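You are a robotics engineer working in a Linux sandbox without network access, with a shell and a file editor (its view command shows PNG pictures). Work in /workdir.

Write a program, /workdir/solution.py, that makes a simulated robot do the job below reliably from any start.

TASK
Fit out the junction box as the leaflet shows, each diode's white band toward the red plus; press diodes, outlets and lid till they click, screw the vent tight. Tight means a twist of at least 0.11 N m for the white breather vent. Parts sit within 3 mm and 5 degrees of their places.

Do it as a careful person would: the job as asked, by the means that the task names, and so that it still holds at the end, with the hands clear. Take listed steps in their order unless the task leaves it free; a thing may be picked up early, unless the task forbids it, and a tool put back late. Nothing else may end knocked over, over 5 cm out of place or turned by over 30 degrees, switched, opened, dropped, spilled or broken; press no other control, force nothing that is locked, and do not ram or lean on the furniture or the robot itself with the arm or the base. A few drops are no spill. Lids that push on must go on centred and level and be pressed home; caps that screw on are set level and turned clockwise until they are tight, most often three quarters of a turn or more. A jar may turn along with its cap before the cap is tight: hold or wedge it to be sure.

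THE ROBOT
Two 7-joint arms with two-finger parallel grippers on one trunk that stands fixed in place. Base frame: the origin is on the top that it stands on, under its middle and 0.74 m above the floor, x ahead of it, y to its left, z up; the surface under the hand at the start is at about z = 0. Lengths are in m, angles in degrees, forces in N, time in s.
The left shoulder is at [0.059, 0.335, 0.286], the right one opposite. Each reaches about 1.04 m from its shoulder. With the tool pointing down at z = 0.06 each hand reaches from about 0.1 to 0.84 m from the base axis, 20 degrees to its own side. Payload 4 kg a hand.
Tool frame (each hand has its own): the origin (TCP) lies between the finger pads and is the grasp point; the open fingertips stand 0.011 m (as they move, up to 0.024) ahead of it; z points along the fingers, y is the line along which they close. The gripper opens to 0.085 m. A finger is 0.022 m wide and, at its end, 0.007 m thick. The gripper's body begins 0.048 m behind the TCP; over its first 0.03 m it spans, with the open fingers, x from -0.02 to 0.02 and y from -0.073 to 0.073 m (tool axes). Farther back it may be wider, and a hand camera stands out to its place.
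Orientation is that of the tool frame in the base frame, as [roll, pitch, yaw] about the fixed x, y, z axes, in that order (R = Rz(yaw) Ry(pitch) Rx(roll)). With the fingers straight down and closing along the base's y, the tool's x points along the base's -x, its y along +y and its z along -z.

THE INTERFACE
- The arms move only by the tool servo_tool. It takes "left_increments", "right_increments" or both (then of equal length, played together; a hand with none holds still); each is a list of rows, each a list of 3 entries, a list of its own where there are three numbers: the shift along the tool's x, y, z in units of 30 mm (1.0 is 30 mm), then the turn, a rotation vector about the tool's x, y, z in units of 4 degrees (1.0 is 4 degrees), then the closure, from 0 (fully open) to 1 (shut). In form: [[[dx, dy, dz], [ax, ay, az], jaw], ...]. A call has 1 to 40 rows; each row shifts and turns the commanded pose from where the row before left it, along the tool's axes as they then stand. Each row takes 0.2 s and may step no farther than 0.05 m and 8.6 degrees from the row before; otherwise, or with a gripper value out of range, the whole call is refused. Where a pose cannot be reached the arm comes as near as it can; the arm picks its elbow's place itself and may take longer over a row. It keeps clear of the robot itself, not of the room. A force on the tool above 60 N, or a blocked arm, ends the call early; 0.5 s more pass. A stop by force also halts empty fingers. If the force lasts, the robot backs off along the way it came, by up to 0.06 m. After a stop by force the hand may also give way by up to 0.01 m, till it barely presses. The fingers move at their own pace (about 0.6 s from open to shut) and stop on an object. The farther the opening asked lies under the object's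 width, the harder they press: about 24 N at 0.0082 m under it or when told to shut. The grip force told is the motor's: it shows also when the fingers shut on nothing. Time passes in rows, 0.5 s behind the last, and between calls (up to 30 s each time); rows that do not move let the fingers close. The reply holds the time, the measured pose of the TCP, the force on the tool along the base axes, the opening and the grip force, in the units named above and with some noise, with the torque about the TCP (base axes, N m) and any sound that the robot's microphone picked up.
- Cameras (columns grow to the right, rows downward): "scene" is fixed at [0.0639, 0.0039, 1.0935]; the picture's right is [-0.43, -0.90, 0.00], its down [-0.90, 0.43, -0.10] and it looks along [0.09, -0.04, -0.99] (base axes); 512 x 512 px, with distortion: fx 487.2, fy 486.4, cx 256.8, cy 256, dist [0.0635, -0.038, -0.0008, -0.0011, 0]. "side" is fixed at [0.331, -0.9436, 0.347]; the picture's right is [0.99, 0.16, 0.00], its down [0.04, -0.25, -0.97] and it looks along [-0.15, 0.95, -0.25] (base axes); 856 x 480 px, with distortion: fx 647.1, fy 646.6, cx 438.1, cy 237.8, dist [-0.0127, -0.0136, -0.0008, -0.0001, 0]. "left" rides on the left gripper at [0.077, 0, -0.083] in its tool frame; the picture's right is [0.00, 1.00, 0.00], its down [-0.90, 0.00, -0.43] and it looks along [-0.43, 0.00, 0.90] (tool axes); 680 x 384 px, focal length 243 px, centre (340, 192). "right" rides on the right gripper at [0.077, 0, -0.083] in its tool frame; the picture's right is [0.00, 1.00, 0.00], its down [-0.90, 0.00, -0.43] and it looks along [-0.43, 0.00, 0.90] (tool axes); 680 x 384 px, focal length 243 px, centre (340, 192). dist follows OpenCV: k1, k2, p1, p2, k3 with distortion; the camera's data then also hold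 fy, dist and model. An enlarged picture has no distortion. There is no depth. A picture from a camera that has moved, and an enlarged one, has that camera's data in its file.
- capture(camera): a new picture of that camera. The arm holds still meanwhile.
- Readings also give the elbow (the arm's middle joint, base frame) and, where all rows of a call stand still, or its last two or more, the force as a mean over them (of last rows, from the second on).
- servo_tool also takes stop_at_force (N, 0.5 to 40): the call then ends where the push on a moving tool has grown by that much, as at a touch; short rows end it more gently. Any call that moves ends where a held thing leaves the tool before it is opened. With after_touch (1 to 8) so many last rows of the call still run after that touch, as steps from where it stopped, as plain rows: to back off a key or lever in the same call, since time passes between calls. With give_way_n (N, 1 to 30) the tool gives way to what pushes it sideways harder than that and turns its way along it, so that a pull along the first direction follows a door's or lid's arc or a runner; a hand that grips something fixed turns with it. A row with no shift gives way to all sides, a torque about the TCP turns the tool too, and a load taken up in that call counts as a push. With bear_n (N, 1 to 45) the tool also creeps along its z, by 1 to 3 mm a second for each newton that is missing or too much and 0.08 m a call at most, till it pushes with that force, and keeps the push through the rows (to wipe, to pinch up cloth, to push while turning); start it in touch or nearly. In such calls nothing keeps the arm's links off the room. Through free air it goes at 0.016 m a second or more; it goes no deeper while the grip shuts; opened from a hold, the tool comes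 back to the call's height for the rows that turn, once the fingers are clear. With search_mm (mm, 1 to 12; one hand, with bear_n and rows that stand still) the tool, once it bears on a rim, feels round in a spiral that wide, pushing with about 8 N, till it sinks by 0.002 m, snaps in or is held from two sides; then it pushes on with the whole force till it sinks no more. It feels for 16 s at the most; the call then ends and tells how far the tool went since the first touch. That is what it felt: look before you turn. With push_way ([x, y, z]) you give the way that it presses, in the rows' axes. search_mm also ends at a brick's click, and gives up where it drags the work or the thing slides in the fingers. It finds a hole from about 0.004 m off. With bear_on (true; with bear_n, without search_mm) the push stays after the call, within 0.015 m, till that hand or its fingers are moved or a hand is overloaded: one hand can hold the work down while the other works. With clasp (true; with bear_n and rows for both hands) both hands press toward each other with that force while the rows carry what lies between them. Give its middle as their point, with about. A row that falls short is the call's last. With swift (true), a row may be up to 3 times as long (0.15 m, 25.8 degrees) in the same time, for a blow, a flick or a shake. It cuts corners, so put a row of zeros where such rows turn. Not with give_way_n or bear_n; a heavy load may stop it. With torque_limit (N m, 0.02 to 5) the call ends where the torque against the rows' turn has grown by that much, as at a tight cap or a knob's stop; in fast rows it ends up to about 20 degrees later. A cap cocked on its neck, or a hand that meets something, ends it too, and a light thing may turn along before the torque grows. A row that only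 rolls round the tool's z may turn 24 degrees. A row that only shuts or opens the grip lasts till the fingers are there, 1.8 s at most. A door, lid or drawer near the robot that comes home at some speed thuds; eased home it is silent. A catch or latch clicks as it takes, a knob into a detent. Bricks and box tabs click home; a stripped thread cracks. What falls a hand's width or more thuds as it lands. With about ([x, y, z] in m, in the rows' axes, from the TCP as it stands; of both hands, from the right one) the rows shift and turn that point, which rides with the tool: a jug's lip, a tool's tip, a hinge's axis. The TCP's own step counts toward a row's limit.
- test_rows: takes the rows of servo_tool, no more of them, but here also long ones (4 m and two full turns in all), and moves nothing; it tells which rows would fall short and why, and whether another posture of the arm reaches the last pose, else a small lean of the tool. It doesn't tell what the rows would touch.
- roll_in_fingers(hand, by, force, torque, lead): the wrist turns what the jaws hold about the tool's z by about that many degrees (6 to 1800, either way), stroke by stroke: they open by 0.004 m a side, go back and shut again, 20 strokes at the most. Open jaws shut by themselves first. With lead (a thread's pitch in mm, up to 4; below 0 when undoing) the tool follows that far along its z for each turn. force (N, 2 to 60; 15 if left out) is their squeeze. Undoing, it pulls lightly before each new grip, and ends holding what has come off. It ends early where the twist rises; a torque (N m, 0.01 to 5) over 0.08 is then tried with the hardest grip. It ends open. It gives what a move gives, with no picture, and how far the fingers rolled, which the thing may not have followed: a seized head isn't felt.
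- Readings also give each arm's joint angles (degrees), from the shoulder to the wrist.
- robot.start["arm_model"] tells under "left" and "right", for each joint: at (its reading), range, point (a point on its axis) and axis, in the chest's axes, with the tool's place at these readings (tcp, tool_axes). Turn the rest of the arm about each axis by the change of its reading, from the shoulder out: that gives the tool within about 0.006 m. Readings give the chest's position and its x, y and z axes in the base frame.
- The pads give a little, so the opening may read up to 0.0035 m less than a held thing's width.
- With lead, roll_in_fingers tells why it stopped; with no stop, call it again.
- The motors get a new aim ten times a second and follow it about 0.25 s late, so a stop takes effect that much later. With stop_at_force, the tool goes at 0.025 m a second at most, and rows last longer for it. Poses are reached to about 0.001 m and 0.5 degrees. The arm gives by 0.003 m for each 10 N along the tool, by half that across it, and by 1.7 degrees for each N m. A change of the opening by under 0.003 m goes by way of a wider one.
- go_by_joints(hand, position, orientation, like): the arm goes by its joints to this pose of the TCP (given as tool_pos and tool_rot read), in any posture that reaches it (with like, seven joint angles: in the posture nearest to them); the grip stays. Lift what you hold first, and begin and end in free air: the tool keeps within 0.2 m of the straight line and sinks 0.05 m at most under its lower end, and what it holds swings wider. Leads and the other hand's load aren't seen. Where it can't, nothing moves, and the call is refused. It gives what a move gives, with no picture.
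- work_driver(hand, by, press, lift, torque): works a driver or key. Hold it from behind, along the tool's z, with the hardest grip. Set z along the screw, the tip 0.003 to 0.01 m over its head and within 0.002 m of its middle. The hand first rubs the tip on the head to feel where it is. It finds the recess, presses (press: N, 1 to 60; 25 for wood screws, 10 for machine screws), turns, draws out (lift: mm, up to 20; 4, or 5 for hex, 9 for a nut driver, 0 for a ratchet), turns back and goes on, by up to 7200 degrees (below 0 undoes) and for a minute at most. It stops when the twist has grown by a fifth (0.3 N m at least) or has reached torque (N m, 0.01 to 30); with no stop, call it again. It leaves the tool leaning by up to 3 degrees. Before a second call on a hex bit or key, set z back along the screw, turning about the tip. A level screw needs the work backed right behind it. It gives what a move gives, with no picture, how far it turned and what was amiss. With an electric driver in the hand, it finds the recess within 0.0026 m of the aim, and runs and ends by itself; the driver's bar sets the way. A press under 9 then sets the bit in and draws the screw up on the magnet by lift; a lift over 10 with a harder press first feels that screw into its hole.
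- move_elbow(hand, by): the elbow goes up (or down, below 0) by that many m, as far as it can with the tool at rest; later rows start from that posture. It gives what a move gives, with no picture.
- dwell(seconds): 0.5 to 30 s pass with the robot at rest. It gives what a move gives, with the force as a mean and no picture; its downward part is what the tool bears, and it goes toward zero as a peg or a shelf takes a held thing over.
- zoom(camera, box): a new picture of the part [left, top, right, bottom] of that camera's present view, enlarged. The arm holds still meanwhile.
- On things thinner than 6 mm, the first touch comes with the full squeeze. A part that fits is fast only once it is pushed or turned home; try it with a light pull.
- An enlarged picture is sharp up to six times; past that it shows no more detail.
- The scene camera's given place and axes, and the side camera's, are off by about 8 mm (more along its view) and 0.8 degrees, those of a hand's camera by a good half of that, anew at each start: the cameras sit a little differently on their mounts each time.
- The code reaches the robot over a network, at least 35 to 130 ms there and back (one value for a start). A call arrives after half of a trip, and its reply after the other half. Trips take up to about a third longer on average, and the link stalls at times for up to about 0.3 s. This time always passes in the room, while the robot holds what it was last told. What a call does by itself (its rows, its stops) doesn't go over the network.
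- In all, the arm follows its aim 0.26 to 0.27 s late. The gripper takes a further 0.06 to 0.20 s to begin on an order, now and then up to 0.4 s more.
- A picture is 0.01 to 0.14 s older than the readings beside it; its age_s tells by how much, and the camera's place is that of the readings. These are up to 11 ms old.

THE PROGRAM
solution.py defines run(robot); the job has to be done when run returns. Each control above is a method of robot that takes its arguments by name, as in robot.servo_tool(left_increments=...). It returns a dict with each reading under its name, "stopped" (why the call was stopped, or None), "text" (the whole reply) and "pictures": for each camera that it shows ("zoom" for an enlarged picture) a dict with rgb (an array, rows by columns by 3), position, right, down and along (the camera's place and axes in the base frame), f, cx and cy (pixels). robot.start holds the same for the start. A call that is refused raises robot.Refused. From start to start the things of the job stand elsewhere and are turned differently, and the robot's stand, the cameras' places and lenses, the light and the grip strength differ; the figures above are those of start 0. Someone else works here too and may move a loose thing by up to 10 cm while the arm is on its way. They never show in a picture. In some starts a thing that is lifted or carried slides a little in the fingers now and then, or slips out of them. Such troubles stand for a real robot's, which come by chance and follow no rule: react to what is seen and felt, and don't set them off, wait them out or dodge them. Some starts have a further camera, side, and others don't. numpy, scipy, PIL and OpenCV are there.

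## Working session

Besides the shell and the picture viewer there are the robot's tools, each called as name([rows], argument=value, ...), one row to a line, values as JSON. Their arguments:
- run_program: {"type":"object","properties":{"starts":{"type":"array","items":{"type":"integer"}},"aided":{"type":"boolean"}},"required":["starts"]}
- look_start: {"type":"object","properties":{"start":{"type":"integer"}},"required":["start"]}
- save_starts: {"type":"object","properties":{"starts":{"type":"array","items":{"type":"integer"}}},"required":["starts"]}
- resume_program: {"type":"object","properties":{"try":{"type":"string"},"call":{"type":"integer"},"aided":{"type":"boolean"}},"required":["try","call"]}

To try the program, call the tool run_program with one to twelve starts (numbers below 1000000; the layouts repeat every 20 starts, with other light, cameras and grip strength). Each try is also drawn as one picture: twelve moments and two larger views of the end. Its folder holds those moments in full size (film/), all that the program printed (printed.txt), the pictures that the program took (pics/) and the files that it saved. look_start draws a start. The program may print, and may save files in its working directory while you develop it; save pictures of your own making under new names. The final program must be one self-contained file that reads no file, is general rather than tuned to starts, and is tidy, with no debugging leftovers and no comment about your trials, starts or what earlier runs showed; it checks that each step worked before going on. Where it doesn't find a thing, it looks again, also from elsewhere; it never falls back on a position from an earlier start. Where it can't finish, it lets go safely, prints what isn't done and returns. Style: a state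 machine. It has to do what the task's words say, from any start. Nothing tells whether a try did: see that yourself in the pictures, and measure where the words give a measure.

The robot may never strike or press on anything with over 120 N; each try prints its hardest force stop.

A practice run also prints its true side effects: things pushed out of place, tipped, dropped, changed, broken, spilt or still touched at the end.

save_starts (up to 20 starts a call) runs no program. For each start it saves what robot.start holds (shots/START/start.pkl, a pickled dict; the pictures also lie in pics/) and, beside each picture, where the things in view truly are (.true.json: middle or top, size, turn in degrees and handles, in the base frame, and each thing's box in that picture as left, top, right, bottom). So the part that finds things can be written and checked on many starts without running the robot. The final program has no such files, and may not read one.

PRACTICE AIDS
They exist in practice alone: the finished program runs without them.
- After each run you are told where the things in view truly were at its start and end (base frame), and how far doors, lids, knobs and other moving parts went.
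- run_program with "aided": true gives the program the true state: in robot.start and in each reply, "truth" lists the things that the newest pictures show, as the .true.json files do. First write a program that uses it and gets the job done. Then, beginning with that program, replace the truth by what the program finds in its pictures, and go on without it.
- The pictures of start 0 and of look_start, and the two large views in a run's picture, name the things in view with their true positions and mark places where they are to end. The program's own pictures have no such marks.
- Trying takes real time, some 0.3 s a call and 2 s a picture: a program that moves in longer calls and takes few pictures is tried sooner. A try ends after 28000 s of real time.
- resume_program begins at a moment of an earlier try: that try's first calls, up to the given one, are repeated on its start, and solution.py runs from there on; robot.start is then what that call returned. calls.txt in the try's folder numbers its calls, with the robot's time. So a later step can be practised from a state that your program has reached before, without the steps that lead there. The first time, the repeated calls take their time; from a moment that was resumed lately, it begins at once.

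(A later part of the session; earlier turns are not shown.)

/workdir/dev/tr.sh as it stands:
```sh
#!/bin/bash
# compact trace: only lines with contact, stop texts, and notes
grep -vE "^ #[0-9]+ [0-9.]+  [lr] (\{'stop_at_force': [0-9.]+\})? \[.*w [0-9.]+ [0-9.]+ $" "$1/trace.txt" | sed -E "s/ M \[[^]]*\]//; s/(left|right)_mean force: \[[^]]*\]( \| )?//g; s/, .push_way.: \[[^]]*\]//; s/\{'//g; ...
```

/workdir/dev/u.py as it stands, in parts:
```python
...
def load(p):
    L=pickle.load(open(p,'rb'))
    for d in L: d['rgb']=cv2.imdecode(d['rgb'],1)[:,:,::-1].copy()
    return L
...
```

run_program(starts=[9,18,16,5,8,0,1,2,4,7], aided=true)

```text
start 9: the program ran to its end; ended at 2075 s after 1479 calls; force stops 0; side effects: none; picture: runs/015_start9/film.png
truly, at the start (base frame, m): brass terminal block middle [0.228, -0.078, 0.005], turned 37.0 degrees; brass terminal block middle [0.151, 0.169, 0.005], turned -7.0 degrees; brass terminal block middle [0.187, 0.028, 0.005], turned 69.0 degrees; brass terminal block middle [0.212, 0.238, 0.005], turned -108.0 degrees; bypass diode middle [0.083, 0.18, 0.01], turned 53.0 degrees; bypass diode middle [0.429, -0.03, 0.01], turned 104.0 degrees; bypass diode middle [0.379, 0.274, 0.007], turned -138.0 degrees; red cable outlet middle [0.253, 0.123, 0.01], turned 73.0 degrees; blue cable outlet middle [0.092, -0.233, 0.01], turned 93.0 degrees; finned lid middle [0.3, -0.211, 0.011], turned 172.0 degrees; white breather vent middle [0.446, -0.087, 0.01], turned -141.0 degrees; diode board middle [0.369, 0.187, 0.006], turned -89.0 degrees; scrap tray middle [0.378, 0.38, 0.015], turned -90.0 degrees; roller leaflet middle [0.586, 0.53, 0.133], turned -90.0 degrees; junction box leaflet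 middle [0.587, -0.03, 0.133], turned -90.0 degrees; worn wheel middle [0.238, 0.39, 0.013], turned -90.0 degrees
truly, at the end (base frame, m): brass terminal block middle [0.334, 0.009, 0.015], turned -90.0 degrees; brass terminal block middle [0.335, -0.07, 0.015], turned -90.0 degrees; brass terminal block middle [0.334, -0.017, 0.015], turned 90.0 degrees; brass terminal block middle [0.334, -0.044, 0.015], turned -90.0 degrees; bypass diode middle [0.334, -0.004, 0.023], turned -90.0 degrees; bypass diode middle [0.334, -0.03, 0.023], turned -90.0 degrees; bypass diode middle [0.335, -0.057, 0.023], turned -90.0 degrees; red cable outlet middle [0.276, 0.01, 0.041], turned 83.0 degrees; blue cable outlet middle [0.092, -0.233, 0.01], turned 93.0 degrees; finned lid middle [0.3, -0.211, 0.011], turned 172.0 degrees; white breather vent middle [0.446, -0.087, 0.01], turned -141.0 degrees; untidy teal t-shirt middle [0.266, -0.74, 0.008], its own corners (two of the hem, then the upper outer ends) [[0.075, -0.647, 0.002], [0.183, -0.56, 0.002], [0.081, -0.749, 0.008], [0.068, -0.673, 0.001]], the middle of its top edge [0.403, -0.553, 0.011], 33% lying open; roller parts board middle [0.318, 0.67, 0.01], turned -90.0 degrees; new wheel middle [0.378, 0.67, 0.021], turned -90.0 degrees; worn wheel middle [0.238, 0.39, 0.013], turned -90.0 degrees; scrap tray middle [0.378, 0.38, 0.015], turned -90.0 degrees
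pick: the diode is not where it should be
set_down: stopped in row 6 (right hand): the held thing left the tool; the commanded pose is now the measured one
set_down: stopped in row 8 (right hand): the held thing left the tool; the commanded pose is now the measured one
carry: stopped in row 24 (left hand): the held thing left the tool; the commanded pose is now the measured one
find: no red outlet is to be seen
find: no red outlet is to be seen
find: no red outlet is to be seen
find: no red outlet is to be seen
find: no red outlet is to be seen
find: no red outlet is to be seen
find: no red outlet is to be seen
Not done: red outlet, blue outlet, lid, vent
real 2071 s

start 18: the program ran to its end; ended at 421 s after 321 calls; force stops 0; side effects: jb diode1 is still touched; picture: runs/015_start18/film.png
truly, at the start (base frame, m): brass terminal block middle [0.222, -0.068, 0.005], turned 116.0 degrees; brass terminal block middle [0.291, -0.048, 0.005], turned -85.0 degrees; brass terminal block middle [0.241, 0.026, 0.005], turned -32.0 degrees; brass terminal block middle [0.319, 0.089, 0.005], turned -140.0 degrees; bypass diode middle [0.515, 0.086, 0.01], turned -28.0 degrees; bypass diode middle [0.295, -0.205, 0.007], turned 38.0 degrees; bypass diode middle [0.298, 0.187, 0.01], turned -18.0 degrees; red cable outlet middle [0.144, -0.246, 0.01], turned 132.0 degrees; blue cable outlet middle [0.256, -0.133, 0.01], turned 105.0 degrees; finned lid middle [0.42, -0.397, 0.011], turned 85.0 degrees; white breather vent middle [0.498, -0.089, 0.01], turned 46.0 degrees; junction box housing middle [0.378, -0.18, 0.021], turned -90.0 degrees; junction box leaflet middle [0.637, -0.18, 0.133], turned -90.0 degrees; scrap tray middle [0.428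, 0.23, 0.015], turned -90.0 degrees; diode board middle [0.408, 0.01, 0.006], turned -90.0 degrees; worn wheel middle [0.288, 0.24, 0.013], turned -90.0 degrees
truly, at the end (base frame, m): brass terminal block middle [0.384, -0.192, 0.015], turned 90.0 degrees; brass terminal block middle [0.384, -0.14, 0.015], turned -90.0 degrees; brass terminal block middle [0.385, -0.166, 0.015], turned -90.0 degrees; brass terminal block middle [0.385, -0.218, 0.015], turned 90.0 degrees; bypass diode middle [0.384, -0.179, 0.023], turned -90.0 degrees; bypass diode middle [0.318, -0.305, 0.302], turned 150.0 degrees; bypass diode middle [0.384, -0.153, 0.023], turned -90.0 degrees; red cable outlet middle [0.144, -0.246, 0.01], turned 132.0 degrees; blue cable outlet middle [0.256, -0.133, 0.01], turned 105.0 degrees; finned lid middle [0.42, -0.397, 0.011], turned 85.0 degrees; white breather vent middle [0.498, -0.089, 0.01], turned 46.0 degrees; junction box housing middle [0.378, -0.179, 0.021], turned -90.0 degrees; untidy teal t-shirt middle [0.316, -0.89, 0.008], its own corners (two of the hem, then the upper outer ends) [[0.125, -0.797, 0.002], [0.233, -0.71, 0.002], [0.131, -0.899, 0.008], [0.118, -0.823, 0.001]], the middle of its top edge [0.453, -0.703, 0.011], 33% lying open; junction box leaflet middle [0.642, -0.174, 0.133], turned -93.0 degrees; diode board middle [0.408, 0.01, 0.006], turned -90.0 degrees
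set_down: the arm finds no way to a pose
set_down: the arm finds no way to a pose
set_down: the arm finds no way to a pose
set_down: the arm finds no way to a pose
set_down: the arm finds no way to a pose
set_down: the arm finds no way to a pose
set_down: the arm finds no way to a pose
set_down: the arm finds no way to a pose
finish: the arm finds no way to a pose
Not done: diode, red outlet, blue outlet, lid, vent
real 536 s

start 16: the program ran to its end; ended at 649 s after 400 calls; force stops 0; side effects: none; picture: runs/015_start16/film.png
truly, at the start (base frame, m): brass terminal block middle [0.233, -0.172, 0.005], turned -118.0 degrees; brass terminal block middle [0.266, 0.09, 0.005], turned -138.0 degrees; brass terminal block middle [0.245, -0.028, 0.005], turned 8.0 degrees; brass terminal block middle [0.054, -0.216, 0.005], turned -1.0 degrees; bypass diode middle [0.285, 0.158, 0.01], turned 176.0 degrees; bypass diode middle [0.229, 0.025, 0.01], turned -169.0 degrees; bypass diode middle [0.415, -0.051, 0.01], turned 162.0 degrees; red cable outlet middle [0.16, 0.021, 0.01], turned -153.0 degrees; blue cable outlet middle [0.192, -0.09, 0.01], turned 159.0 degrees; finned lid middle [0.343, -0.354, 0.011], turned -149.0 degrees; white breather vent middle [0.124, 0.112, 0.01], turned 96.0 degrees; junction box leaflet middle [0.573, -0.092, 0.133], turned -92.0 degrees; scrap tray middle [0.378, 0.28, 0.015], turned -90.0 degrees; diode board middle [0.358, 0.06, 0.006], turned -90.0 degrees; junction box housing middle [0.328, -0.13, 0.021], turned -90.0 degrees; worn wheel middle [0.238, 0.29, 0.013], turned -90.0 degrees
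truly, at the end (base frame, m): brass terminal block middle [0.334, -0.143, 0.015], turned -90.0 degrees; brass terminal block middle [0.334, -0.117, 0.015], turned 90.0 degrees; brass terminal block middle [0.334, -0.169, 0.015], turned 90.0 degrees; brass terminal block middle [0.334, -0.091, 0.015], turned 90.0 degrees; bypass diode middle [0.334, -0.105, 0.023], turned -90.0 degrees; bypass diode middle [0.334, -0.131, 0.023], turned -90.0 degrees; bypass diode middle [0.334, -0.157, 0.023], turned -90.0 degrees; red cable outlet middle [0.279, -0.091, 0.026], turned -90.0 degrees; blue cable outlet middle [0.278, -0.169, 0.026], turned -91.0 degrees; finned lid middle [0.328, -0.13, 0.042], turned -90.0 degrees; white breather vent middle [0.328, -0.13, 0.056], turned 114.0 degrees; roller parts board middle [0.318, 0.57, 0.01], turned -90.0 degrees; new wheel middle [0.378, 0.57, 0.021], turned -90.0 degrees; untidy teal t-shirt middle [0.266, -0.84, 0.008], its own corners (two of the hem, then the upper outer ends) [[0.075, -0.747, 0.002], [0.183, -0.66, 0.002], [0.081, -0.849, 0.008], [0.068, -0.773, 0.001]], the middle of its top edge [0.403, -0.653, 0.011], 33% lying open; worn wheel middle [0.238, 0.29, 0.013], turned -90.0 degrees
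time: 640.1
left_tool_pos: [0.1912, 0.6523, 0.2311]
left_tool_rot: [-180.0, 0.0, 125.6]
left_ft_force: [-0.4, -0.2, -0.1]
left_mean force: [0.19, 0.03, -0.04]
left_moment: [0.02, -0.03, -0.01]
left_gripper_width: 0.0604
left_gripper_force: 0.0
left_joint angles: [-13.6, 18.7, 70.3, 111.4, -19.7, 63.6, -33.7]
left_elbow: [0.1904, 0.3723, 0.6822]
right_tool_pos: [0.3277, -0.1309, 0.0816]
right_tool_rot: [179.3, -0.6, 171.0]
right_ft_force: [-0.2, 0.2, -0.1]
right_mean force: [-0.01, 0.07, -1.16]
right_moment: [-0.01, -0.01, 0.01]
right_gripper_width: 0.032
right_gripper_force: 0.1
right_joint angles: [76.4, 35.2, 57.4, 126.9, -47.1, 43.0, -175.2]
right_elbow: [0.1259, -0.0898, 0.6277]
chest position: [0.0001, 0.0, 0.2858]
chest axes: [[1.0, 0.0, 0.0], [0.0, 1.0, 0.0], [0.0, 0.0, 1.0]]
fingers rolled: 940.0
strokes: 6
All parts are fitted.
real 838 s

start 5: the program ran to its end; ended at 1407 s after 996 calls; force stops 0; side effects: none; picture: runs/015_start5/film.png
truly, at the start (base frame, m): brass terminal block middle [0.273, 0.002, 0.005], turned -155.0 degrees; brass terminal block middle [0.255, -0.151, 0.005], turned -45.0 degrees; brass terminal block middle [0.132, 0.013, 0.005], turned -92.0 degrees; brass terminal block middle [0.227, 0.097, 0.005], turned 48.0 degrees; bypass diode middle [0.457, 0.012, 0.01], turned 83.0 degrees; bypass diode middle [0.202, -0.09, 0.01], turned -154.0 degrees; bypass diode middle [0.29, 0.155, 0.01], turned 36.0 degrees; red cable outlet middle [0.381, -0.386, 0.01], turned -96.0 degrees; blue cable outlet middle [0.158, -0.167, 0.01], turned 52.0 degrees; finned lid middle [0.36, -0.248, 0.011], turned -178.0 degrees; white breather vent middle [0.105, 0.146, 0.01], turned 129.0 degrees; diode board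 middle [0.408, 0.11, 0.006], turned -90.0 degrees; junction box leaflet middle [0.605, -0.063, 0.133], turned -97.0 degrees; junction box housing middle [0.378, -0.08, 0.021], turned -90.0 degrees; scrap tray middle [0.428, 0.33, 0.015], turned -90.0 degrees; worn wheel middle [0.288, 0.34, 0.013], turned -90.0 degrees
truly, at the end (base frame, m): brass terminal block middle [0.385, -0.067, 0.015], turned -90.0 degrees; brass terminal block middle [0.385, -0.093, 0.015], turned -90.0 degrees; brass terminal block middle [0.385, -0.041, 0.015], turned -90.0 degrees; brass terminal block middle [0.384, -0.119, 0.015], turned 90.0 degrees; bypass diode middle [0.385, -0.106, 0.023], turned -90.0 degrees; bypass diode middle [0.385, -0.054, 0.023], turned -90.0 degrees; bypass diode middle [0.385, -0.08, 0.023], turned -90.0 degrees; red cable outlet middle [0.329, -0.041, 0.026], turned -90.0 degrees; blue cable outlet middle [0.329, -0.119, 0.026], turned -90.0 degrees; finned lid middle [0.379, -0.08, 0.042], turned 90.0 degrees; white breather vent middle [0.105, 0.146, 0.01], turned 129.0 degrees; roller parts board middle [0.368, 0.62, 0.01], turned -90.0 degrees; untidy teal t-shirt middle [0.316, -0.79, 0.008], its own corners (two of the hem, then the upper outer ends) [[0.125, -0.697, 0.002], [0.233, -0.61, 0.002], [0.131, -0.799, 0.008], [0.118, -0.723, 0.001]], the middle of its top edge [0.453, -0.603, 0.011], 33% lying open; new wheel middle [0.428, 0.62, 0.021], turned -90.0 degrees; worn wheel middle [0.288, 0.34, 0.013], turned -90.0 degrees
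pick: the terminal block is not where it should be
insert: the blue outlet does not go in
pick: the arm finds no way to a pose
press: the lid does not click home
find: no lid is to be seen
find: no lid is to be seen
find: no lid is to be seen
find: no lid is to be seen
find: no lid is to be seen
find: no lid is to be seen
find: no lid is to be seen
Not done: lid, vent
real 1383 s

start 8: the program ran to its end; ended at 589 s after 448 calls; force stops 0; side effects: none; picture: runs/015_start8/film.png
truly, at the start (base frame, m): brass terminal block middle [0.278, 0.233, 0.005], turned -17.0 degrees; brass terminal block middle [0.315, 0.157, 0.005], turned 164.0 degrees; brass terminal block middle [0.42, 0.325, 0.005], turned -60.0 degrees; brass terminal block middle [0.3, 0.343, 0.005], turned 72.0 degrees; bypass diode middle [0.364, -0.122, 0.01], turned -79.0 degrees; bypass diode middle [0.496, 0.078, 0.01], turned 31.0 degrees; bypass diode middle [0.3, 0.057, 0.01], turned 63.0 degrees; red cable outlet middle [0.197, -0.141, 0.01], turned -67.0 degrees; blue cable outlet middle [0.113, -0.188, 0.01], turned -174.0 degrees; finned lid middle [0.377, -0.236, 0.011], turned 37.0 degrees; white breather vent middle [0.239, 0.181, 0.01], turned -88.0 degrees; diode board middle [0.408, 0.21, 0.006], turned -90.0 degrees; scrap tray middle [0.428, 0.43, 0.015], turned -90.0 degrees; worn wheel middle [0.288, 0.44, 0.013], turned -90.0 degrees; junction box housing middle [0.378, 0.02, 0.021], turned -90.0 degrees; roller leaflet middle [0.636, 0.58, 0.133], turned -90.0 degrees
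truly, at the end (base frame, m): brass terminal block middle [0.384, 0.058, 0.015], turned -90.0 degrees; brass terminal block middle [0.385, 0.033, 0.015], turned 90.0 degrees; brass terminal block middle [0.384, 0.006, 0.015], turned 90.0 degrees; brass terminal block middle [0.384, -0.02, 0.015], turned -90.0 degrees; bypass diode middle [0.384, 0.02, 0.023], turned -90.0 degrees; bypass diode middle [0.384, 0.045, 0.023], turned -90.0 degrees; bypass diode middle [0.385, -0.007, 0.023], turned -90.0 degrees; red cable outlet middle [0.197, -0.141, 0.01], turned -67.0 degrees; blue cable outlet middle [0.113, -0.188, 0.01], turned -174.0 degrees; finned lid middle [0.377, -0.236, 0.011], turned 37.0 degrees; white breather vent middle [0.239, 0.181, 0.01], turned -88.0 degrees; untidy teal t-shirt middle [0.316, -0.69, 0.008], its own corners (two of the hem, then the upper outer ends) [[0.125, -0.597, 0.002], [0.233, -0.51, 0.002], [0.131, -0.699, 0.008], [0.118, -0.623, 0.001]], the middle of its top edge [0.453, -0.503, 0.011], 33% lying open; junction box housing middle [0.378, 0.02, 0.021], turned -90.0 degrees
carry: stopped in row 10 (left hand): the held thing left the tool; the commanded pose is now the measured one
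pick: the fingers meet something beside the diode
pick: the fingers meet something beside the diode
pick: the fingers meet something beside the diode
find: the arm finds no way to a pose
find: the arm finds no way to a pose
find: the arm finds no way to a pose
find: the arm finds no way to a pose
find: the arm finds no way to a pose
find: the arm finds no way to a pose
find: the arm finds no way to a pose
find: the arm finds no way to a pose
finish: the arm finds no way to a pose
Not done: red outlet, blue outlet, lid, vent
real 754 s

start 0: the program ran to its end; ended at 667 s after 425 calls; force stops 0; side effects: none; picture: runs/015_start0/film.png
truly, at the start (base frame, m): brass terminal block middle [0.181, -0.068, 0.005], turned 87.0 degrees; brass terminal block middle [0.493, 0.075, 0.005], turned 7.0 degrees; brass terminal block middle [0.157, 0.243, 0.005], turned 107.0 degrees; brass terminal block middle [0.498, -0.159, 0.005], turned -107.0 degrees; bypass diode middle [0.259, 0.055, 0.01], turned 89.0 degrees; bypass diode middle [0.512, -0.01, 0.01], turned 124.0 degrees; bypass diode middle [0.278, 0.215, 0.01], turned 79.0 degrees; red cable outlet middle [0.338, -0.26, 0.01], turned 92.0 degrees; blue cable outlet middle [0.08, -0.208, 0.01], turned 92.0 degrees; finned lid middle [0.456, -0.283, 0.011], turned 102.0 degrees; white breather vent middle [0.284, -0.109, 0.01], turned -91.0 degrees; scrap tray middle [0.428, 0.33, 0.015], turned -90.0 degrees; diode board middle [0.408, 0.11, 0.006], turned -90.0 degrees; worn wheel middle [0.288, 0.34, 0.013], turned -90.0 degrees; roller leaflet middle [0.637, 0.48, 0.133], turned -90.0 degrees; junction box housing middle [0.378, -0.08, 0.021], turned -90.0 degrees
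truly, at the end (base frame, m): brass terminal block middle [0.384, -0.041, 0.015], turned 90.0 degrees; brass terminal block middle [0.384, -0.119, 0.015], turned 89.0 degrees; brass terminal block middle [0.384, -0.092, 0.015], turned -90.0 degrees; brass terminal block middle [0.384, -0.066, 0.015], turned -90.0 degrees; bypass diode middle [0.384, -0.053, 0.023], turned -90.0 degrees; bypass diode middle [0.384, -0.079, 0.023], turned -90.0 degrees; bypass diode middle [0.384, -0.106, 0.023], turned -90.0 degrees; red cable outlet middle [0.329, -0.04, 0.026], turned -90.0 degrees; blue cable outlet middle [0.328, -0.118, 0.026], turned -90.0 degrees; finned lid middle [0.378, -0.08, 0.042], turned 90.0 degrees; white breather vent middle [0.378, -0.08, 0.056], turned -68.0 degrees; roller parts board middle [0.368, 0.62, 0.01], turned -90.0 degrees; untidy teal t-shirt middle [0.316, -0.79, 0.008], its own corners (two of the hem, then the upper outer ends) [[0.125, -0.697, 0.002], [0.232, -0.61, 0.002], [0.13, -0.799, 0.008], [0.117, -0.723, 0.001]], the middle of its top edge [0.453, -0.603, 0.011], 33% lying open; new wheel middle [0.428, 0.62, 0.021], turned -90.0 degrees; worn wheel middle [0.288, 0.34, 0.013], turned -90.0 degrees
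carry: stopped in row 10 (right hand): the held thing left the tool; the commanded pose is now the measured one
time: 658.8
left_tool_pos: [0.1905, 0.6516, 0.2273]
left_tool_rot: [-179.9, 0.0, 127.2]
left_ft_force: [0.1, -0.1, 1.1]
left_mean force: [-0.08, 0.01, -0.1]
left_moment: [0.01, -0.02, -0.02]
left_gripper_width: 0.061
left_gripper_force: 0.0
left_joint angles: [-19.6, 15.6, 60.4, 111.8, -15.4, 61.3, -40.5]
left_elbow: [0.1682, 0.3783, 0.6871]
right_tool_pos: [0.3788, -0.0796, 0.0813]
right_tool_rot: [-179.1, 0.7, -177.4]
right_ft_force: [0.0, 0.0, -0.4]
right_mean force: [0.23, 0.11, -0.54]
right_moment: [-0.01, 0.01, 0.04]
right_gripper_width: 0.032
right_gripper_force: 0.1
right_joint angles: [74.8, 41.0, 54.1, 113.7, -43.6, 48.3, -173.8]
right_elbow: [0.1401, -0.0642, 0.6004]
chest position: [-0.0002, -0.0, 0.2858]
chest axes: [[1.0, 0.0, 0.0], [0.0, 1.0, 0.0], [0.0, 0.0, 1.0]]
fingers rolled: 940.0
strokes: 6
All parts are fitted.
real 866 s

start 1: the program ran to its end; ended at 328 s after 248 calls; force stops 0; side effects: none; picture: runs/015_start1/film.png
truly, at the start (base frame, m): brass terminal block middle [0.383, 0.277, 0.005], turned -33.0 degrees; brass terminal block middle [0.185, 0.014, 0.005], turned -70.0 degrees; brass terminal block middle [0.174, 0.244, 0.005], turned -41.0 degrees; brass terminal block middle [0.436, 0.041, 0.005], turned 92.0 degrees; bypass diode middle [0.232, 0.115, 0.01], turned 67.0 degrees; bypass diode middle [0.449, 0.126, 0.01], turned -67.0 degrees; bypass diode middle [0.189, 0.175, 0.01], turned 118.0 degrees; red cable outlet middle [0.215, -0.353, 0.01], turned -149.0 degrees; blue cable outlet middle [0.049, -0.143, 0.01], turned -157.0 degrees; finned lid middle [0.387, -0.333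, 0.011], turned 74.0 degrees; white breather vent middle [0.351, -0.171, 0.01], turned -54.0 degrees; roller leaflet middle [0.586, 0.53, 0.133], turned -90.0 degrees; scrap tray middle [0.378, 0.38, 0.015], turned -90.0 degrees; junction box housing middle [0.328, -0.03, 0.021], turned -90.0 degrees; junction box leaflet middle [0.587, -0.03, 0.133], turned -90.0 degrees; diode board middle [0.358, 0.16, 0.006], turned -90.0 degrees
truly, at the end (base frame, m): brass terminal block middle [0.335, -0.018, 0.015], turned -90.0 degrees; brass terminal block middle [0.335, 0.009, 0.015], turned -90.0 degrees; brass terminal block middle [0.19, -0.076, 0.005], turned 31.0 degrees; brass terminal block middle [0.454, -0.003, 0.005], turned 88.0 degrees; bypass diode middle [0.232, 0.115, 0.01], turned 67.0 degrees; bypass diode middle [0.449, 0.126, 0.01], turned -67.0 degrees; bypass diode middle [0.189, 0.175, 0.01], turned 118.0 degrees; red cable outlet middle [0.215, -0.353, 0.01], turned -149.0 degrees; blue cable outlet middle [0.049, -0.143, 0.01], turned -157.0 degrees; finned lid middle [0.387, -0.333, 0.011], turned 74.0 degrees; white breather vent middle [0.351, -0.171, 0.01], turned -54.0 degrees; junction box housing middle [0.329, -0.03, 0.021], turned -90.0 degrees; untidy teal t-shirt middle [0.266, -0.74, 0.008], its own corners (two of the hem, then the upper outer ends) [[0.075, -0.647, 0.002], [0.183, -0.56, 0.002], [0.081, -0.749, 0.008], [0.068, -0.673, 0.001]], the middle of its top edge [0.403, -0.553, 0.011], 33% lying open; diode board middle [0.358, 0.16, 0.006], turned -90.0 degrees; junction box leaflet middle [0.587, -0.03, 0.133], turned -90.0 degrees
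carry: stopped in row 8 (right hand): the held thing left the tool; the commanded pose is now the measured one
pick: the terminal block is not where it should be
find: the arm finds no way to a pose
find: the arm finds no way to a pose
find: the arm finds no way to a pose
find: the arm finds no way to a pose
find: the arm finds no way to a pose
find: the arm finds no way to a pose
find: the arm finds no way to a pose
find: the arm finds no way to a pose
finish: the arm finds no way to a pose
Not done: terminal block, terminal block, diode, diode, diode, red outlet, blue outlet, lid, vent
real 395 s

start 2: the program ran to its end; ended at 1313 s after 935 calls; force stops 0; side effects: none; picture: runs/015_start2/film.png
truly, at the start (base frame, m): brass terminal block middle [0.229, 0.0, 0.005], turned -74.0 degrees; brass terminal block middle [0.463, 0.224, 0.005], turned 14.0 degrees; brass terminal block middle [0.214, -0.107, 0.005], turned 49.0 degrees; brass terminal block middle [0.493, 0.103, 0.005], turned 153.0 degrees; bypass diode middle [0.485, 0.172, 0.01], turned -122.0 degrees; bypass diode middle [0.312, 0.143, 0.01], turned 5.0 degrees; bypass diode middle [0.106, -0.056, 0.01], turned 122.0 degrees; red cable outlet middle [0.266, -0.406, 0.01], turned 129.0 degrees; blue cable outlet middle [0.23, -0.249, 0.01], turned -87.0 degrees; finned lid middle [0.402, -0.34, 0.011], turned -86.0 degrees; white breather vent middle [0.321, 0.255, 0.01], turned 20.0 degrees; junction box housing middle [0.378, -0.08, 0.021], turned -90.0 degrees; junction box leaflet middle [0.637, -0.08, 0.133], turned -90.0 degrees; scrap tray middle [0.428, 0.33, 0.015], turned -90.0 degrees; diode board middle [0.408, 0.11, 0.006], turned -90.0 degrees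; roller leaflet middle [0.637, 0.48, 0.133], turned -90.0 degrees
truly, at the end (base frame, m): brass terminal block middle [0.385, -0.093, 0.015], turned -90.0 degrees; brass terminal block middle [0.385, -0.067, 0.015], turned -90.0 degrees; brass terminal block middle [0.385, -0.041, 0.015], turned 90.0 degrees; brass terminal block middle [0.385, -0.119, 0.015], turned 90.0 degrees; bypass diode middle [0.384, -0.106, 0.023], turned -90.0 degrees; bypass diode middle [0.384, -0.08, 0.023], turned -90.0 degrees; bypass diode middle [0.384, -0.055, 0.023], turned -90.0 degrees; red cable outlet middle [0.329, -0.041, 0.026], turned -90.0 degrees; blue cable outlet middle [0.329, -0.119, 0.026], turned -90.0 degrees; finned lid middle [0.379, -0.08, 0.042], turned -90.0 degrees; white breather vent middle [0.321, 0.255, 0.01], turned 20.0 degrees; roller parts board middle [0.368, 0.62, 0.01], turned -90.0 degrees; untidy teal t-shirt middle [0.316, -0.79, 0.008], its own corners (two of the hem, then the upper outer ends) [[0.125, -0.697, 0.002], [0.232, -0.61, 0.002], [0.13, -0.799, 0.008], [0.117, -0.723, 0.001]], the middle of its top edge [0.453, -0.603, 0.011], 33% lying open; new wheel middle [0.428, 0.62, 0.021], turned -90.0 degrees; worn wheel middle [0.288, 0.34, 0.013], turned -90.0 degrees
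insert: the blue outlet does not go in
press: the lid does not click home
find: no lid is to be seen
find: no lid is to be seen
find: no lid is to be seen
find: no lid is to be seen
find: no lid is to be seen
find: no lid is to be seen
find: no lid is to be seen
Not done: lid, vent
real 1296 s

start 4: the program ran to its end; ended at 644 s after 410 calls; force stops 0; side effects: none; picture: runs/015_start4/film.png
truly, at the start (base frame, m): brass terminal block middle [0.134, 0.093, 0.005], turned -19.0 degrees; brass terminal block middle [0.254, 0.087, 0.005], turned -44.0 degrees; brass terminal block middle [0.105, 0.02, 0.005], turned 102.0 degrees; brass terminal block middle [0.233, -0.077, 0.005], turned 85.0 degrees; bypass diode middle [0.484, 0.01, 0.01], turned -129.0 degrees; bypass diode middle [0.211, -0.007, 0.01], turned 63.0 degrees; bypass diode middle [0.274, 0.264, 0.01], turned -105.0 degrees; red cable outlet middle [0.273, -0.244, 0.01], turned -15.0 degrees; blue cable outlet middle [0.151, -0.186, 0.01], turned 45.0 degrees; finned lid middle [0.427, -0.349, 0.011], turned 89.0 degrees; white breather vent middle [0.202, 0.257, 0.01], turned 19.0 degrees; junction box housing middle [0.378, -0.08, 0.021], turned -90.0 degrees; roller leaflet middle [0.637, 0.48, 0.133], turned -90.0 degrees; junction box leaflet middle [0.616, -0.057, 0.133], turned -89.0 degrees; diode board middle [0.408, 0.11, 0.006], turned -90.0 degrees; scrap tray middle [0.428, 0.33, 0.015], turned -90.0 degrees
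truly, at the end (base frame, m): brass terminal block middle [0.384, -0.041, 0.015], turned -90.0 degrees; brass terminal block middle [0.384, -0.066, 0.015], turned -90.0 degrees; brass terminal block middle [0.384, -0.118, 0.015], turned 90.0 degrees; brass terminal block middle [0.384, -0.092, 0.015], turned 90.0 degrees; bypass diode middle [0.384, -0.105, 0.023], turned -90.0 degrees; bypass diode middle [0.384, -0.079, 0.023], turned -90.0 degrees; bypass diode middle [0.384, -0.053, 0.023], turned -90.0 degrees; red cable outlet middle [0.329, -0.04, 0.026], turned -90.0 degrees; blue cable outlet middle [0.328, -0.118, 0.026], turned -91.0 degrees; finned lid middle [0.378, -0.08, 0.041], turned 89.0 degrees; white breather vent middle [0.378, -0.08, 0.055], turned 42.0 degrees; roller parts board middle [0.368, 0.62, 0.01], turned -90.0 degrees; untidy teal t-shirt middle [0.316, -0.79, 0.008], its own corners (two of the hem, then the upper outer ends) [[0.125, -0.697, 0.002], [0.233, -0.61, 0.002], [0.131, -0.799, 0.008], [0.118, -0.723, 0.001]], the middle of its top edge [0.453, -0.603, 0.011], 33% lying open; new wheel middle [0.428, 0.62, 0.021], turned -90.0 degrees; worn wheel middle [0.288, 0.34, 0.013], turned -90.0 degrees
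time: 635.2
left_tool_pos: [0.1907, 0.6518, 0.229]
left_tool_rot: [-180.0, -0.1, -26.7]
left_ft_force: [0.0, 0.2, -0.6]
left_mean force: [0.1, -0.08, 0.02]
left_moment: [-0.01, -0.01, 0.01]
left_gripper_width: 0.0598
left_gripper_force: 0.1
left_joint angles: [-55.0, 10.5, 15.6, 110.6, -3.4, 59.3, 98.8]
left_elbow: [0.1023, 0.3958, 0.6989]
right_tool_pos: [0.3779, -0.0799, 0.0789]
right_tool_rot: [179.5, -0.2, 176.0]
right_ft_force: [1.3, -0.1, -0.8]
right_mean force: [-0.14, -0.26, 0.03]
right_moment: [0.0, 0.02, 0.02]
right_gripper_width: 0.032
right_gripper_force: 0.0
right_joint angles: [75.7, 43.0, 58.0, 114.3, -48.7, 51.2, -174.8]
right_elbow: [0.1409, -0.0498, 0.5914]
chest position: [0.0001, -0.0, 0.2859]
chest axes: [[1.0, 0.0, 0.0], [0.0, 1.0, 0.0], [0.0, 0.0, 1.0]]
fingers rolled: 950.0
strokes: 6
All parts are fitted.
real 805 s

start 7: the program ran to its end; ended at 1192 s after 882 calls; force stops 0; side effects: none; picture: runs/015_start7/film.png
truly, at the start (base frame, m): brass terminal block middle [0.28, 0.25, 0.005], turned -16.0 degrees; brass terminal block middle [0.269, -0.013, 0.005], turned -51.0 degrees; brass terminal block middle [0.246, -0.076, 0.005], turned -157.0 degrees; brass terminal block middle [0.277, -0.336, 0.005], turned 29.0 degrees; bypass diode middle [0.503, -0.085, 0.01], turned -82.0 degrees; bypass diode middle [0.139, 0.214, 0.01], turned 103.0 degrees; bypass diode middle [0.265, 0.108, 0.01], turned 144.0 degrees; red cable outlet middle [0.093, -0.031, 0.01], turned -160.0 degrees; blue cable outlet middle [0.363, -0.227, 0.01], turned -96.0 degrees; finned lid middle [0.376, -0.387, 0.011], turned 81.0 degrees; white breather vent middle [0.498, 0.077, 0.01], turned -45.0 degrees; diode board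 middle [0.408, 0.11, 0.006], turned -90.0 degrees; scrap tray middle [0.428, 0.33, 0.015], turned -90.0 degrees; junction box leaflet middle [0.637, -0.08, 0.133], turned -90.0 degrees; junction box housing middle [0.378, -0.08, 0.021], turned -90.0 degrees; roller leaflet middle [0.637, 0.48, 0.133], turned -90.0 degrees
truly, at the end (base frame, m): brass terminal block middle [0.384, -0.118, 0.015], turned -90.0 degrees; brass terminal block middle [0.384, -0.092, 0.015], turned -90.0 degrees; brass terminal block middle [0.384, -0.04, 0.015], turned 90.0 degrees; brass terminal block middle [0.384, -0.066, 0.015], turned 90.0 degrees; bypass diode middle [0.384, -0.105, 0.023], turned -90.0 degrees; bypass diode middle [0.384, -0.053, 0.023], turned -90.0 degrees; bypass diode middle [0.384, -0.08, 0.023], turned -90.0 degrees; red cable outlet middle [0.328, -0.041, 0.026], turned -90.0 degrees; blue cable outlet middle [0.328, -0.119, 0.026], turned -90.0 degrees; finned lid middle [0.378, -0.08, 0.042], turned 90.0 degrees; white breather vent middle [0.498, 0.077, 0.01], turned -45.0 degrees; roller parts board middle [0.368, 0.62, 0.01], turned -90.0 degrees; untidy teal t-shirt middle [0.316, -0.79, 0.008], its own corners (two of the hem, then the upper outer ends) [[0.125, -0.697, 0.002], [0.232, -0.61, 0.002], [0.13, -0.799, 0.008], [0.117, -0.723, 0.001]], the middle of its top edge [0.453, -0.603, 0.011], 33% lying open; new wheel middle [0.428, 0.62, 0.021], turned -90.0 degrees; worn wheel middle [0.288, 0.34, 0.013], turned -90.0 degrees
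press: the lid does not click home
find: no lid is to be seen
find: no lid is to be seen
find: no lid is to be seen
find: no lid is to be seen
find: no lid is to be seen
find: no lid is to be seen
find: no lid is to be seen
Not done: lid, vent
real 1211 s
```

```bash
cd /workdir; for s in 5 2 7 4 16 0; do echo "--- $s"; dev/tr.sh runs/015_start$s 170 | grep -A16 "INSERT lid" | awk '/RECOVER|FIND/{exit} {print}' | grep -v "^==" ; done
```

```text
--- 5
 #428 601.7  l saf: 4} [378.1 -80.7 67.5] F [-0.3 -0.1 0.8] w 22.8 40.0 stopped in row 9 : TOUCH
 #429 603.6  l bear_n: 6} [378.4 -81.1 67.3] F [-0.4 1.1 5.0] w 22.8 39.4 
   off [0.03 -0.25 1.39 0.05 0.05 0.26]
 #430 605.3  l  [378.3 -81.1 67.3] F [0.7 0.2 -0.3] w 31.4 0.0 heard: snap
 #432 608.2  l  [378.1 -80.8 89.1] F [0.5 -0.2 0.4] w 0.2 29.7 
 #434 611.5  l saf: 4} [377.4 -79.2 77.3] F [-0.2 -0.1 1.3] w 0.2 29.4 stopped in row 9 : TOUCH
 #435 614.2  l bear_n: 22} [377.8 -79.6 77.2] F [-5.2 6.6 22.6] w 0.2 30.5 
 #437 617.2  l  [378.0 -79.6 89.5] F [-0.1 -0.1 -0.9] w 59.8 0.1 
!! SETBACK the lid does not click home
--- 2
 #387 565.5  r saf: 4} [378.7 -78.7 65.6] F [-0.5 -0.4 0.6] w 22.9 26.5 stopped in row 7 : TOUCH
 #388 567.3  r bear_n: 6} [378.8 -78.7 65.5] F [-0.5 -0.6 4.4] w 22.9 27.0 
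   off [0.48 -0.07 1.27 -0.07 -0.09 -0.09]
 #389 569.0  r  [378.7 -78.7 65.6] F [0.5 -0.2 -0.4] w 31.3 0.0 heard: snap
 #391 571.9  r  [379.1 -79.9 87.8] F [-1.1 0.5 0.0] w 0.1 19.6 
 #393 575.1  r saf: 4} [377.1 -79.3 77.2] F [0.9 -0.6 0.1] w 0.1 19.5 stopped in row 8 : TOUCH
 #394 577.8  r bear_n: 22} [377.3 -79.0 77.1] F [-5.8 -4.1 22.8] w 0.1 17.0 
 #396 580.6  r  [378.0 -79.2 92.8] F [-0.5 0.6 -0.3] w 60.6 0.2 
!! SETBACK the lid does not click home
--- 7
 #370 505.8  r saf: 4} [377.2 -80.3 67.3] F [-0.1 0.7 0.9] w 23.0 42.9 stopped in row 7 : TOUCH
 #371 507.6  r bear_n: 6} [377.1 -80.0 67.1] F [0.7 -1.2 5.8] w 23.0 42.7 
   off [0.7 0.58 1.19 0.09 0.02 0.08]
 #372 509.8  r  [377.1 -80.1 67.2] F [0.1 -0.5 -0.1] w 31.2 0.0 heard: snap
 #374 512.6  r  [376.6 -79.6 89.4] F [-0.1 0.2 -0.7] w 0.0 32.7 
 #376 515.9  r saf: 4} [377.6 -79.7 77.3] F [-0.8 -0.1 1.1] w 0.0 32.3 stopped in row 9 : TOUCH
 #377 518.5  r bear_n: 22} [377.9 -79.3 77.1] F [-4.4 -3.2 22.6] w 0.0 33.2 
 #379 521.5  r  [378.3 -79.8 92.7] F [0.3 0.3 -0.2] w 60.8 0.0 
!! SETBACK the lid does not click home
--- 4
 #371 530.1  r saf: 4} [378.7 -80.9 67.2] F [-0.5 -0.4 1.1] w 22.7 25.2 stopped in row 7 : TOUCH
 #372 532.1  r bear_n: 6} [378.6 -80.8 66.8] F [0.2 -2.5 4.6] w 22.7 24.8 
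   off [0.71 0.36 1.11 0.16 0.03 -0.3]
 #373 534.0  r  [378.6 -80.8 66.9] F [-0.1 -0.2 0.6] w 31.3 0.1 
 #375 536.9  r  [378.2 -80.5 89.4] F [0.3 -0.1 0.6] w 0.4 18.4 
 #377 540.4  r saf: 4} [377.3 -80.7 77.2] F [0.5 0.7 0.7] w 0.4 18.0 stopped in row 9 : TOUCH
 #378 543.1  r bear_n: 22} [377.6 -80.5 75.8] F [-5.3 -3.5 22.6] w 0.4 15.3 heard: snap
 #380 546.2  r  [377.8 -80.1 90.0] F [-0.4 0.5 0.7] w 59.8 0.0 
   fit lid [0.46 0.62 0.06 0.07 -0.14 -0.12] 0.87
--- 16
 #361 534.8  r saf: 4} [327.3 -129.9 69.2] F [0.7 2.8 -0.1] w 22.8 39.8 stopped in row 5 : TOUCH
 #362 536.6  r bear_n: 6} [327.4 -129.7 66.3] F [-0.5 1.9 2.8] w 22.8 39.5 
   off [0.33 0.17 1.37 -0.33 0.26 -0.13]
 #363 538.0  r  [327.0 -131.7 64.9] F [0.4 0.1 0.7] w 31.4 0.1 
 #365 540.9  r  [327.7 -131.0 89.0] F [0.9 0.3 0.0] w 0.0 30.5 
 #367 544.2  r saf: 4} [327.8 -132.1 77.1] F [-0.6 -0.4 0.3] w 0.0 30.4 heard: snap | stopped in row 9 : TOUCH
 #368 546.9  r bear_n: 22} [327.8 -131.8 77.0] F [-2.0 -3.4 22.4] w 0.0 30.0 
 #370 549.7  r  [326.8 -131.1 92.1] F [0.0 0.9 -0.3] w 60.2 0.1 
   fit lid [0.32 0.17 0.24 0.52 0.02 -0.08] 0.81
--- 0
 #381 540.9  r saf: 4} [378.7 -80.2 67.4] F [0.2 -0.8 1.6] w 23.1 24.3 stopped in row 8 : TOUCH
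 #382 542.7  r bear_n: 6} [378.7 -80.0 67.2] F [-0.7 -1.6 5.7] w 23.1 23.1 
   off [0.29 0.17 1.4 -0.07 -0.02 0.03]
 #383 544.8  r  [378.7 -80.0 67.3] F [0.5 0.4 -0.5] w 31.2 0.1 
 #385 547.6  r  [378.9 -81.0 90.3] F [-0.7 -0.3 1.5] w 0.1 17.0 
 #387 551.1  r saf: 4} [378.3 -79.8 77.1] F [0.9 -0.8 0.5] w 0.1 17.4 heard: snap | stopped in row 10 : TOUCH
 #388 553.8  r bear_n: 22} [378.5 -79.3 77.0] F [-4.4 -3.5 23.1] w 0.1 14.3 
 #390 557.0  r  [378.3 -79.7 91.8] F [-0.4 -0.3 0.0] w 59.8 0.0 
   fit lid [0.23 -0.8 0.16 -0.26 -0.05 -0.09] 0.78
```

```bash
cd /workdir; for s in 18 8 1 5; do echo "--- $s"; dev/tr.sh runs/015_start$s 420 | grep -m1 -B6 "finds no way" | sed -E 's/\(1 is at the shoulder\)//'; done
```

```text
--- 18
   fit diode [-0.1 -0.07 -0.06 0.46 0.45 -0.29] 0.8
   grip left 23 29 3.0 [0.0 0.0 1.0]
== SET_DOWN diode call 269 cpu 55
 #270 left hand would fall short: row 14 15 16 17 18 19 20 21 22 23 24 25 26 27 28 29 (row 14: joint 7 at its end ; short by 0.0 m and 3.0 degrees; another posture of the arm reaches the last pose) [71.3 71.0 48.4 81.4 74.6 -83.6 -49.5] [-24.2 13.7 54.3 111.8 -12.9 60.7 -93.6]
 #273 383.3 move_elbow l by: 0.3} [328.4 -288.5 179.2] F [0.0 -0.4 -0.3] w 22.8 23.6 left hand out of reach approached as far as the arm can: row 1
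 #274 left hand would fall short: row 12 13 14 15 16 17 18 19 20 21 22 23 24 25 26 27 (row 12: joint 7 at its end ; short by 0.002 m and 5.0 degrees; another posture of the arm reaches the last pose) [57.1 49.2 19.5 79.4 104.2 -66.1 -62.7] [-24.2 13.7 54.3 111.8 -12.9 60.7 -93.6]
!! SETBACK the arm finds no way to a pose
--- 8
== CHECK diode call 389 cpu 76
   fit diode [0.37 -0.68 -0.12 0.2 0.07 0.03] 0.93
== FIND red outlet call 390 cpu 76
 #391 left hand would fall short: row 11 12 13 14 15 16 17 18 (row 11: the arm would meet the robots body; short by 0.01 m and 4.0 degrees; another posture of the arm reaches the last pose) [72.8 43.8 42.3 101.7 142.1 -49.5 -101.8] [-17.4 16.2 63.8 112.0 -16.6 61.9 71.4]
 #394 536.5 move_elbow l by: 0.3} [384.2 -7.8 179.4] F [-0.2 -0.3 -0.3] w 85.2 0.0 left hand out of reach approached as far as the arm can: row 1
 #395 left hand would fall short: row 10 11 12 13 14 15 16 17 (row 10: the arm would meet the robots body; short by 0.01 m and 4.0 degrees; another posture of the arm reaches the last pose) [53.0 28.5 10.3 93.8 174.2 -58.0 -130.0] [-17.4 16.2 63.8 112.0 -16.6 61.9 71.4]
!! SETBACK the arm finds no way to a pose
--- 1
 #194 275.4  l saf: 4} [195.0 -84.9 26.0] F [-0.3 0.6 0.1] w 18.1 37.0 stopped in row 7 : TOUCH
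 #195 276.6  l  [195.0 -84.9 25.9] F [0.3 0.4 -0.1] w 25.8 0.0 
== FIND terminal block call 196 cpu 51
 #197 left hand would fall short: row 10 11 12 13 14 15 16 17 18 19 20 21 22 (row 10: joint 6 7 at its end ; short by 0.002 m and 7.0 degrees; another posture of the arm reaches the last pose) [89.1 72.1 53.0 63.2 138.6 -106.1 -160.3] [-17.3 15.6 63.3 112.1 -15.9 61.8 64.9]
 #200 282.3 move_elbow l by: 0.3} [195.8 -83.7 180.0] F [0.6 0.7 0.2] w 84.8 0.1 left hand out of reach approached as far as the arm can: row 1
 #201 left hand would fall short: row 7 8 9 10 11 12 13 14 15 16 17 18 19 20 (row 7: joint 6 7 at its end ; short by 0.004 m and 8.0 degrees; another posture of the arm reaches the last pose) [80.6 56.2 30.6 58.3 158.1 -111.8 -173.7] [-17.3 15.6 63.2 112.1 -15.9 61.8 64.9]
!! SETBACK the arm finds no way to a pose
--- 5
 #365 525.4  l  [298.4 -272.5 119.9] F [0.4 -0.2 -0.2] w 85.3 0.1 
   locate blue outlet [(0.75 [207.4 -288.0 -0.3] [0.01 0.0 1.0]) (0.52 [207.1 -288.0 19.8] [0.02 -0.0 -1.0])]
== PICK blue outlet call 366 cpu 76
 #367 left hand would fall short: row 12 (row 12: the arm would meet the other arm; short by 0.004 m and 0.0 degrees; no clear posture reaches the last pose from here; it does with the tool turned by [-14.0 5.0 0.0] degrees about the base axes) [56.0 60.3 -35.3 50.3 30.8 76.9 37.0] [-10.8 20.6 75.4 112.3 -22.1 64.1 10.9]
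 #370 530.5 move_elbow l by: 0.3} [298.1 -272.8 178.6] F [0.3 1.2 0.0] w 29.8 0.0 left hand out of reach approached as far as the arm can: row 1
 #371 left hand would fall short: row 11 (row 11: the arm would meet the other arm; short by 0.004 m and 0.0 degrees; no clear posture reaches the last pose from here; it does with the tool turned by [-14.0 5.0 0.0] degrees about the base axes) [62.0 55.0 -18.8 44.6 15.3 82.4 45.0] [-10.7 20.5 75.4 112.3 -22.1 64.1 10.8]
!! SETBACK the arm finds no way to a pose
```

```bash
cd /workdir; for s in 5 2; do echo "--- $s"; dev/tr.sh runs/015_start$s 200 | grep -m1 -B13 "outlet does not go in"; done; echo --- 8; dev/tr.sh runs/015_start8 170 | grep -B3 -A1 "meet something" | grep -v "^--"; cd dev; python3 - <<'P'
import pickle
L=pickle.load(open('../runs/015_start18/log.pkl','rb')); last=None
for d in L:
    for t in d['truth'] or []:
        if t['name']=='junction box leaflet':
            if (t['centre'],t['yaw'])!=last: print('prev',prev if last else None,'->',d['n'],d['tag'],t['centre'],t['yaw'])
            last=(t['centre'],t['yaw']); prev=d['n']
P
```

```text
--- 5
== CARRY blue outlet call 342 cpu 75
 #344 495.3  l  [308.7 -118.0 73.3] F [0.6 -0.3 -0.4] w 17.9 40.3 
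   fit blue outlet [0.21 0.03 -0.12 0.12 -0.0 0.13] 0.83
   fit housing [0.24 -0.22 0.0 0.0 0.0 -0.18] 0.88
   off [0.49 0.14 22.38 0.23 -0.12 -0.21]
   off [-0.1 0.03 22.64 0.03 0.28 0.29]
== INSERT blue outlet call 348 cpu 75
 #349 499.8  l saf: 4} [309.2 -118.6 63.3] F [0.2 0.3 1.2] w 17.9 39.9 stopped in row 5 : TOUCH
 #350 501.6  l bear_n: 6} [309.5 -119.1 63.0] F [-0.8 0.8 6.4] w 17.9 40.0 
   off [0.84 -0.55 19.32 -0.27 -0.22 0.19]
 #351 505.9  l bear_n: 10 search_mm: 3} [307.5 -118.7 53.6] F [-0.9 0.0 1.4] w 17.7 40.4 the left tool went since the first touch: [-0.0021 0.0003 -0.0094] | stopped in row 5 : it sank and bears again
 #352 508.2  l bear_n: 8} [307.0 -119.7 52.8] F [-1.4 -0.3 6.7] w 17.7 40.0 
   off [-1.18 -1.45 9.5 -0.88 -1.22 0.19]
!! SETBACK the blue outlet does not go in
--- 2
   grip left 17.8 29.8 0.0 None
== CARRY blue outlet call 311 cpu 60
 #313 466.1  l  [309.1 -118.6 72.1] F [-0.3 0.0 0.4] w 18.1 26.3 
   fit blue outlet [0.08 0.07 0.07 -0.0 -0.31 0.06] 0.78
   fit housing [-0.36 0.92 0.0 0.0 0.0 -0.03] 0.78
   off [-0.17 -0.28 22.91 -0.28 -0.13 0.02]
== INSERT blue outlet call 316 cpu 60
 #317 469.7  l saf: 4} [310.9 -119.0 62.0] F [-0.3 1.5 0.0] w 18.1 26.4 stopped in row 6 : TOUCH
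 #318 471.5  l bear_n: 6} [311.2 -119.5 61.7] F [-0.5 0.5 5.5] w 18.1 26.3 
   off [1.72 -1.5 19.27 -0.38 -0.33 0.12]
 #319 475.1  l bear_n: 10 search_mm: 3} [310.0 -119.3 55.0] F [-0.6 0.7 0.6] w 18.1 26.9 the left tool went since the first touch: [-0.0013 0.0001 -0.0067] | stopped in row 5 : it sank and bears again
 #320 477.4  l bear_n: 8} [309.8 -120.3 54.6] F [-0.9 1.3 7.0] w 18.1 27.2 
   off [0.55 -2.51 12.35 -0.78 -0.83 0.02]
!! SETBACK the blue outlet does not go in
--- 8
   fit diode [-0.3 0.04 -0.12 0.46 0.08 0.71] 0.94
   fit diode [-0.31 0.2 -0.06 -0.64 0.23 0.26] 0.91
 #328 440.6  l saf: 4} [297.6 52.2 38.1] F [0.0 0.7 0.8] w 20.3 0.0 stopped in row 6 : TOUCH
!! SETBACK the fingers meet something beside the diode
   grip left 14 20 19.25 None
   fit diode [-0.1 -0.19 -0.03 0.42 0.26 -0.37] 0.87
   fit diode [0.06 0.23 -0.02 0.4 0.17 -0.02] 0.86
 #341 460.0  l saf: 4} [297.2 53.5 38.1] F [-0.9 -0.6 0.4] w 20.3 0.0 stopped in row 6 : TOUCH
!! SETBACK the fingers meet something beside the diode
   grip left 14 20 19.25 None
   fit diode [-0.11 0.14 -0.13 0.05 0.31 0.81] 0.92
   fit diode [0.01 0.21 -0.05 -0.22 0.16 0.13] 0.93
 #354 478.9  l saf: 4} [299.8 55.2 39.6] F [-0.7 1.1 0.7] w 19.7 0.2 stopped in row 5 : TOUCH
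!! SETBACK the fingers meet something beside the diode
   grip left 14 20 31.25 None
prev None -> 16 calibrate [0.637, -0.18, 0.133] -90.0
prev 188 -> 191 find [0.642, -0.174, 0.133] -93.0
```

```bash
cd /workdir; ls runs/015_start9/film | tail -5; python3 - <<'P'
import cv2,glob
im=cv2.imread('/workdir/runs/015_start9/film.png'); print(im.shape)
P
grep -n "carry: \|left the tool" runs/015_start9/trace.txt | cut -c1-120; grep -n -A14 "row 24" runs/015_start9/trace.txt | cut -c1-100 | head -30
```

```text
07_883s.png
08_1093s.png
09_1348s.png
10_1757s.png
11_2075s.png
(1000, 1280, 3)
775: #805 953.7  r  [266.6, 300.7, 53.4] F [0.1, -0.1, -0.2] M [0.02, -0.05, -0.01] w 0.0 26.6 left_mean force: [0.24, -
776:!! SETBACK stopped in row 6 (right hand): the held thing left the tool; the commanded pose is now the measured one
796: #835 1010.3  r  [237.1, 289.4, 84.7] F [-0.3, 0.6, 1.1] M [-0.03, -0.08, 0.0] w 0.1 26.7 stopped in row 8 (right ha
797:!! SETBACK stopped in row 8 (right hand): the held thing left the tool; the commanded pose is now the measured one
907: #950 1180.1  l  [256.9, 8.3, 73.0] F [0.6, -0.1, 0.1] M [-0.02, 0.0, -0.01] w 0.1 25.9 left_mean force: [0.81, -0.5
908:!! SETBACK stopped in row 24 (left hand): the held thing left the tool; the commanded pose is now the measured one
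907: #950 1180.1  l  [256.9, 8.3, 73.0] F [0.6, -0.1, 0.1] M [-0.02, 0.0, -0.01] w 0.1 25.9 left_mea
908:!! SETBACK stopped in row 24 (left hand): the held thing left the tool; the commanded pose is no
909-== RECOVER red outlet call 950 cpu 173
910- #951 1181.5  l  [256.4, 7.8, 100.0] F [0.7, 0.3, -0.3] M [0.02, 0.01, -0.02] w 0.1 26.2 
911-== FIND red outlet call 951 cpu 173
912- #953 1188.3  l  [191.5, 647.9, 232.7] F [0.3, 0.5, 0.6] M [-0.01, 0.0, 0.0] w 0.1 25.9 left_mea
913- #964 1206.3  l  [45.4, -164.3, 118.5] F [-0.1, 0.1, -0.2] M [0.0, -0.03, 0.03] w 85.5 0.1 left_
914- #967 1209.2  l  [129.8, -168.6, 123.9] F [0.1, -0.2, 0.3] M [-0.04, -0.02, 0.01] w 85.5 0.1 lef
915-   locate red outlet []
916- #970 1213.3  l  [418.4, 96.7, 208.3] F [0.2, -0.1, -1.2] M [-0.03, -0.05, 0.0] w 85.5 0.0 left_
917- #973 1216.6  l  [429.7, -54.3, 206.6] F [0.4, 0.3, 0.9] M [-0.05, -0.01, -0.03] w 85.5 0.1 left
918- #976 1221.1  l  [333.1, 284.3, 212.7] F [-0.7, -0.4, -0.2] M [0.0, -0.03, 0.06] w 85.5 0.0 left
919- #979 1226.0  l  [189.6, 651.4, 232.5] F [-0.4, -0.4, 0.5] M [-0.01, -0.01, -0.02] w 85.5 0.0 le
920- #981 1229.0  r  [263.8, -410.1, 209.0] F [-0.9, -0.1, -0.5] M [-0.03, 0.04, 0.01] w 85.5 0.1 le
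921- #984 1233.2  r  [189.2, -651.5, 230.4] F [-1.2, 0.1, 0.0] M [-0.01, 0.04, 0.01] w 85.5 0.1 left
922- #986 1236.2  l  [267.9, 408.5, 205.6] F [-0.6, 0.5, -0.7] M [-0.02, -0.03, 0.01] w 85.5 0.0 lef
```

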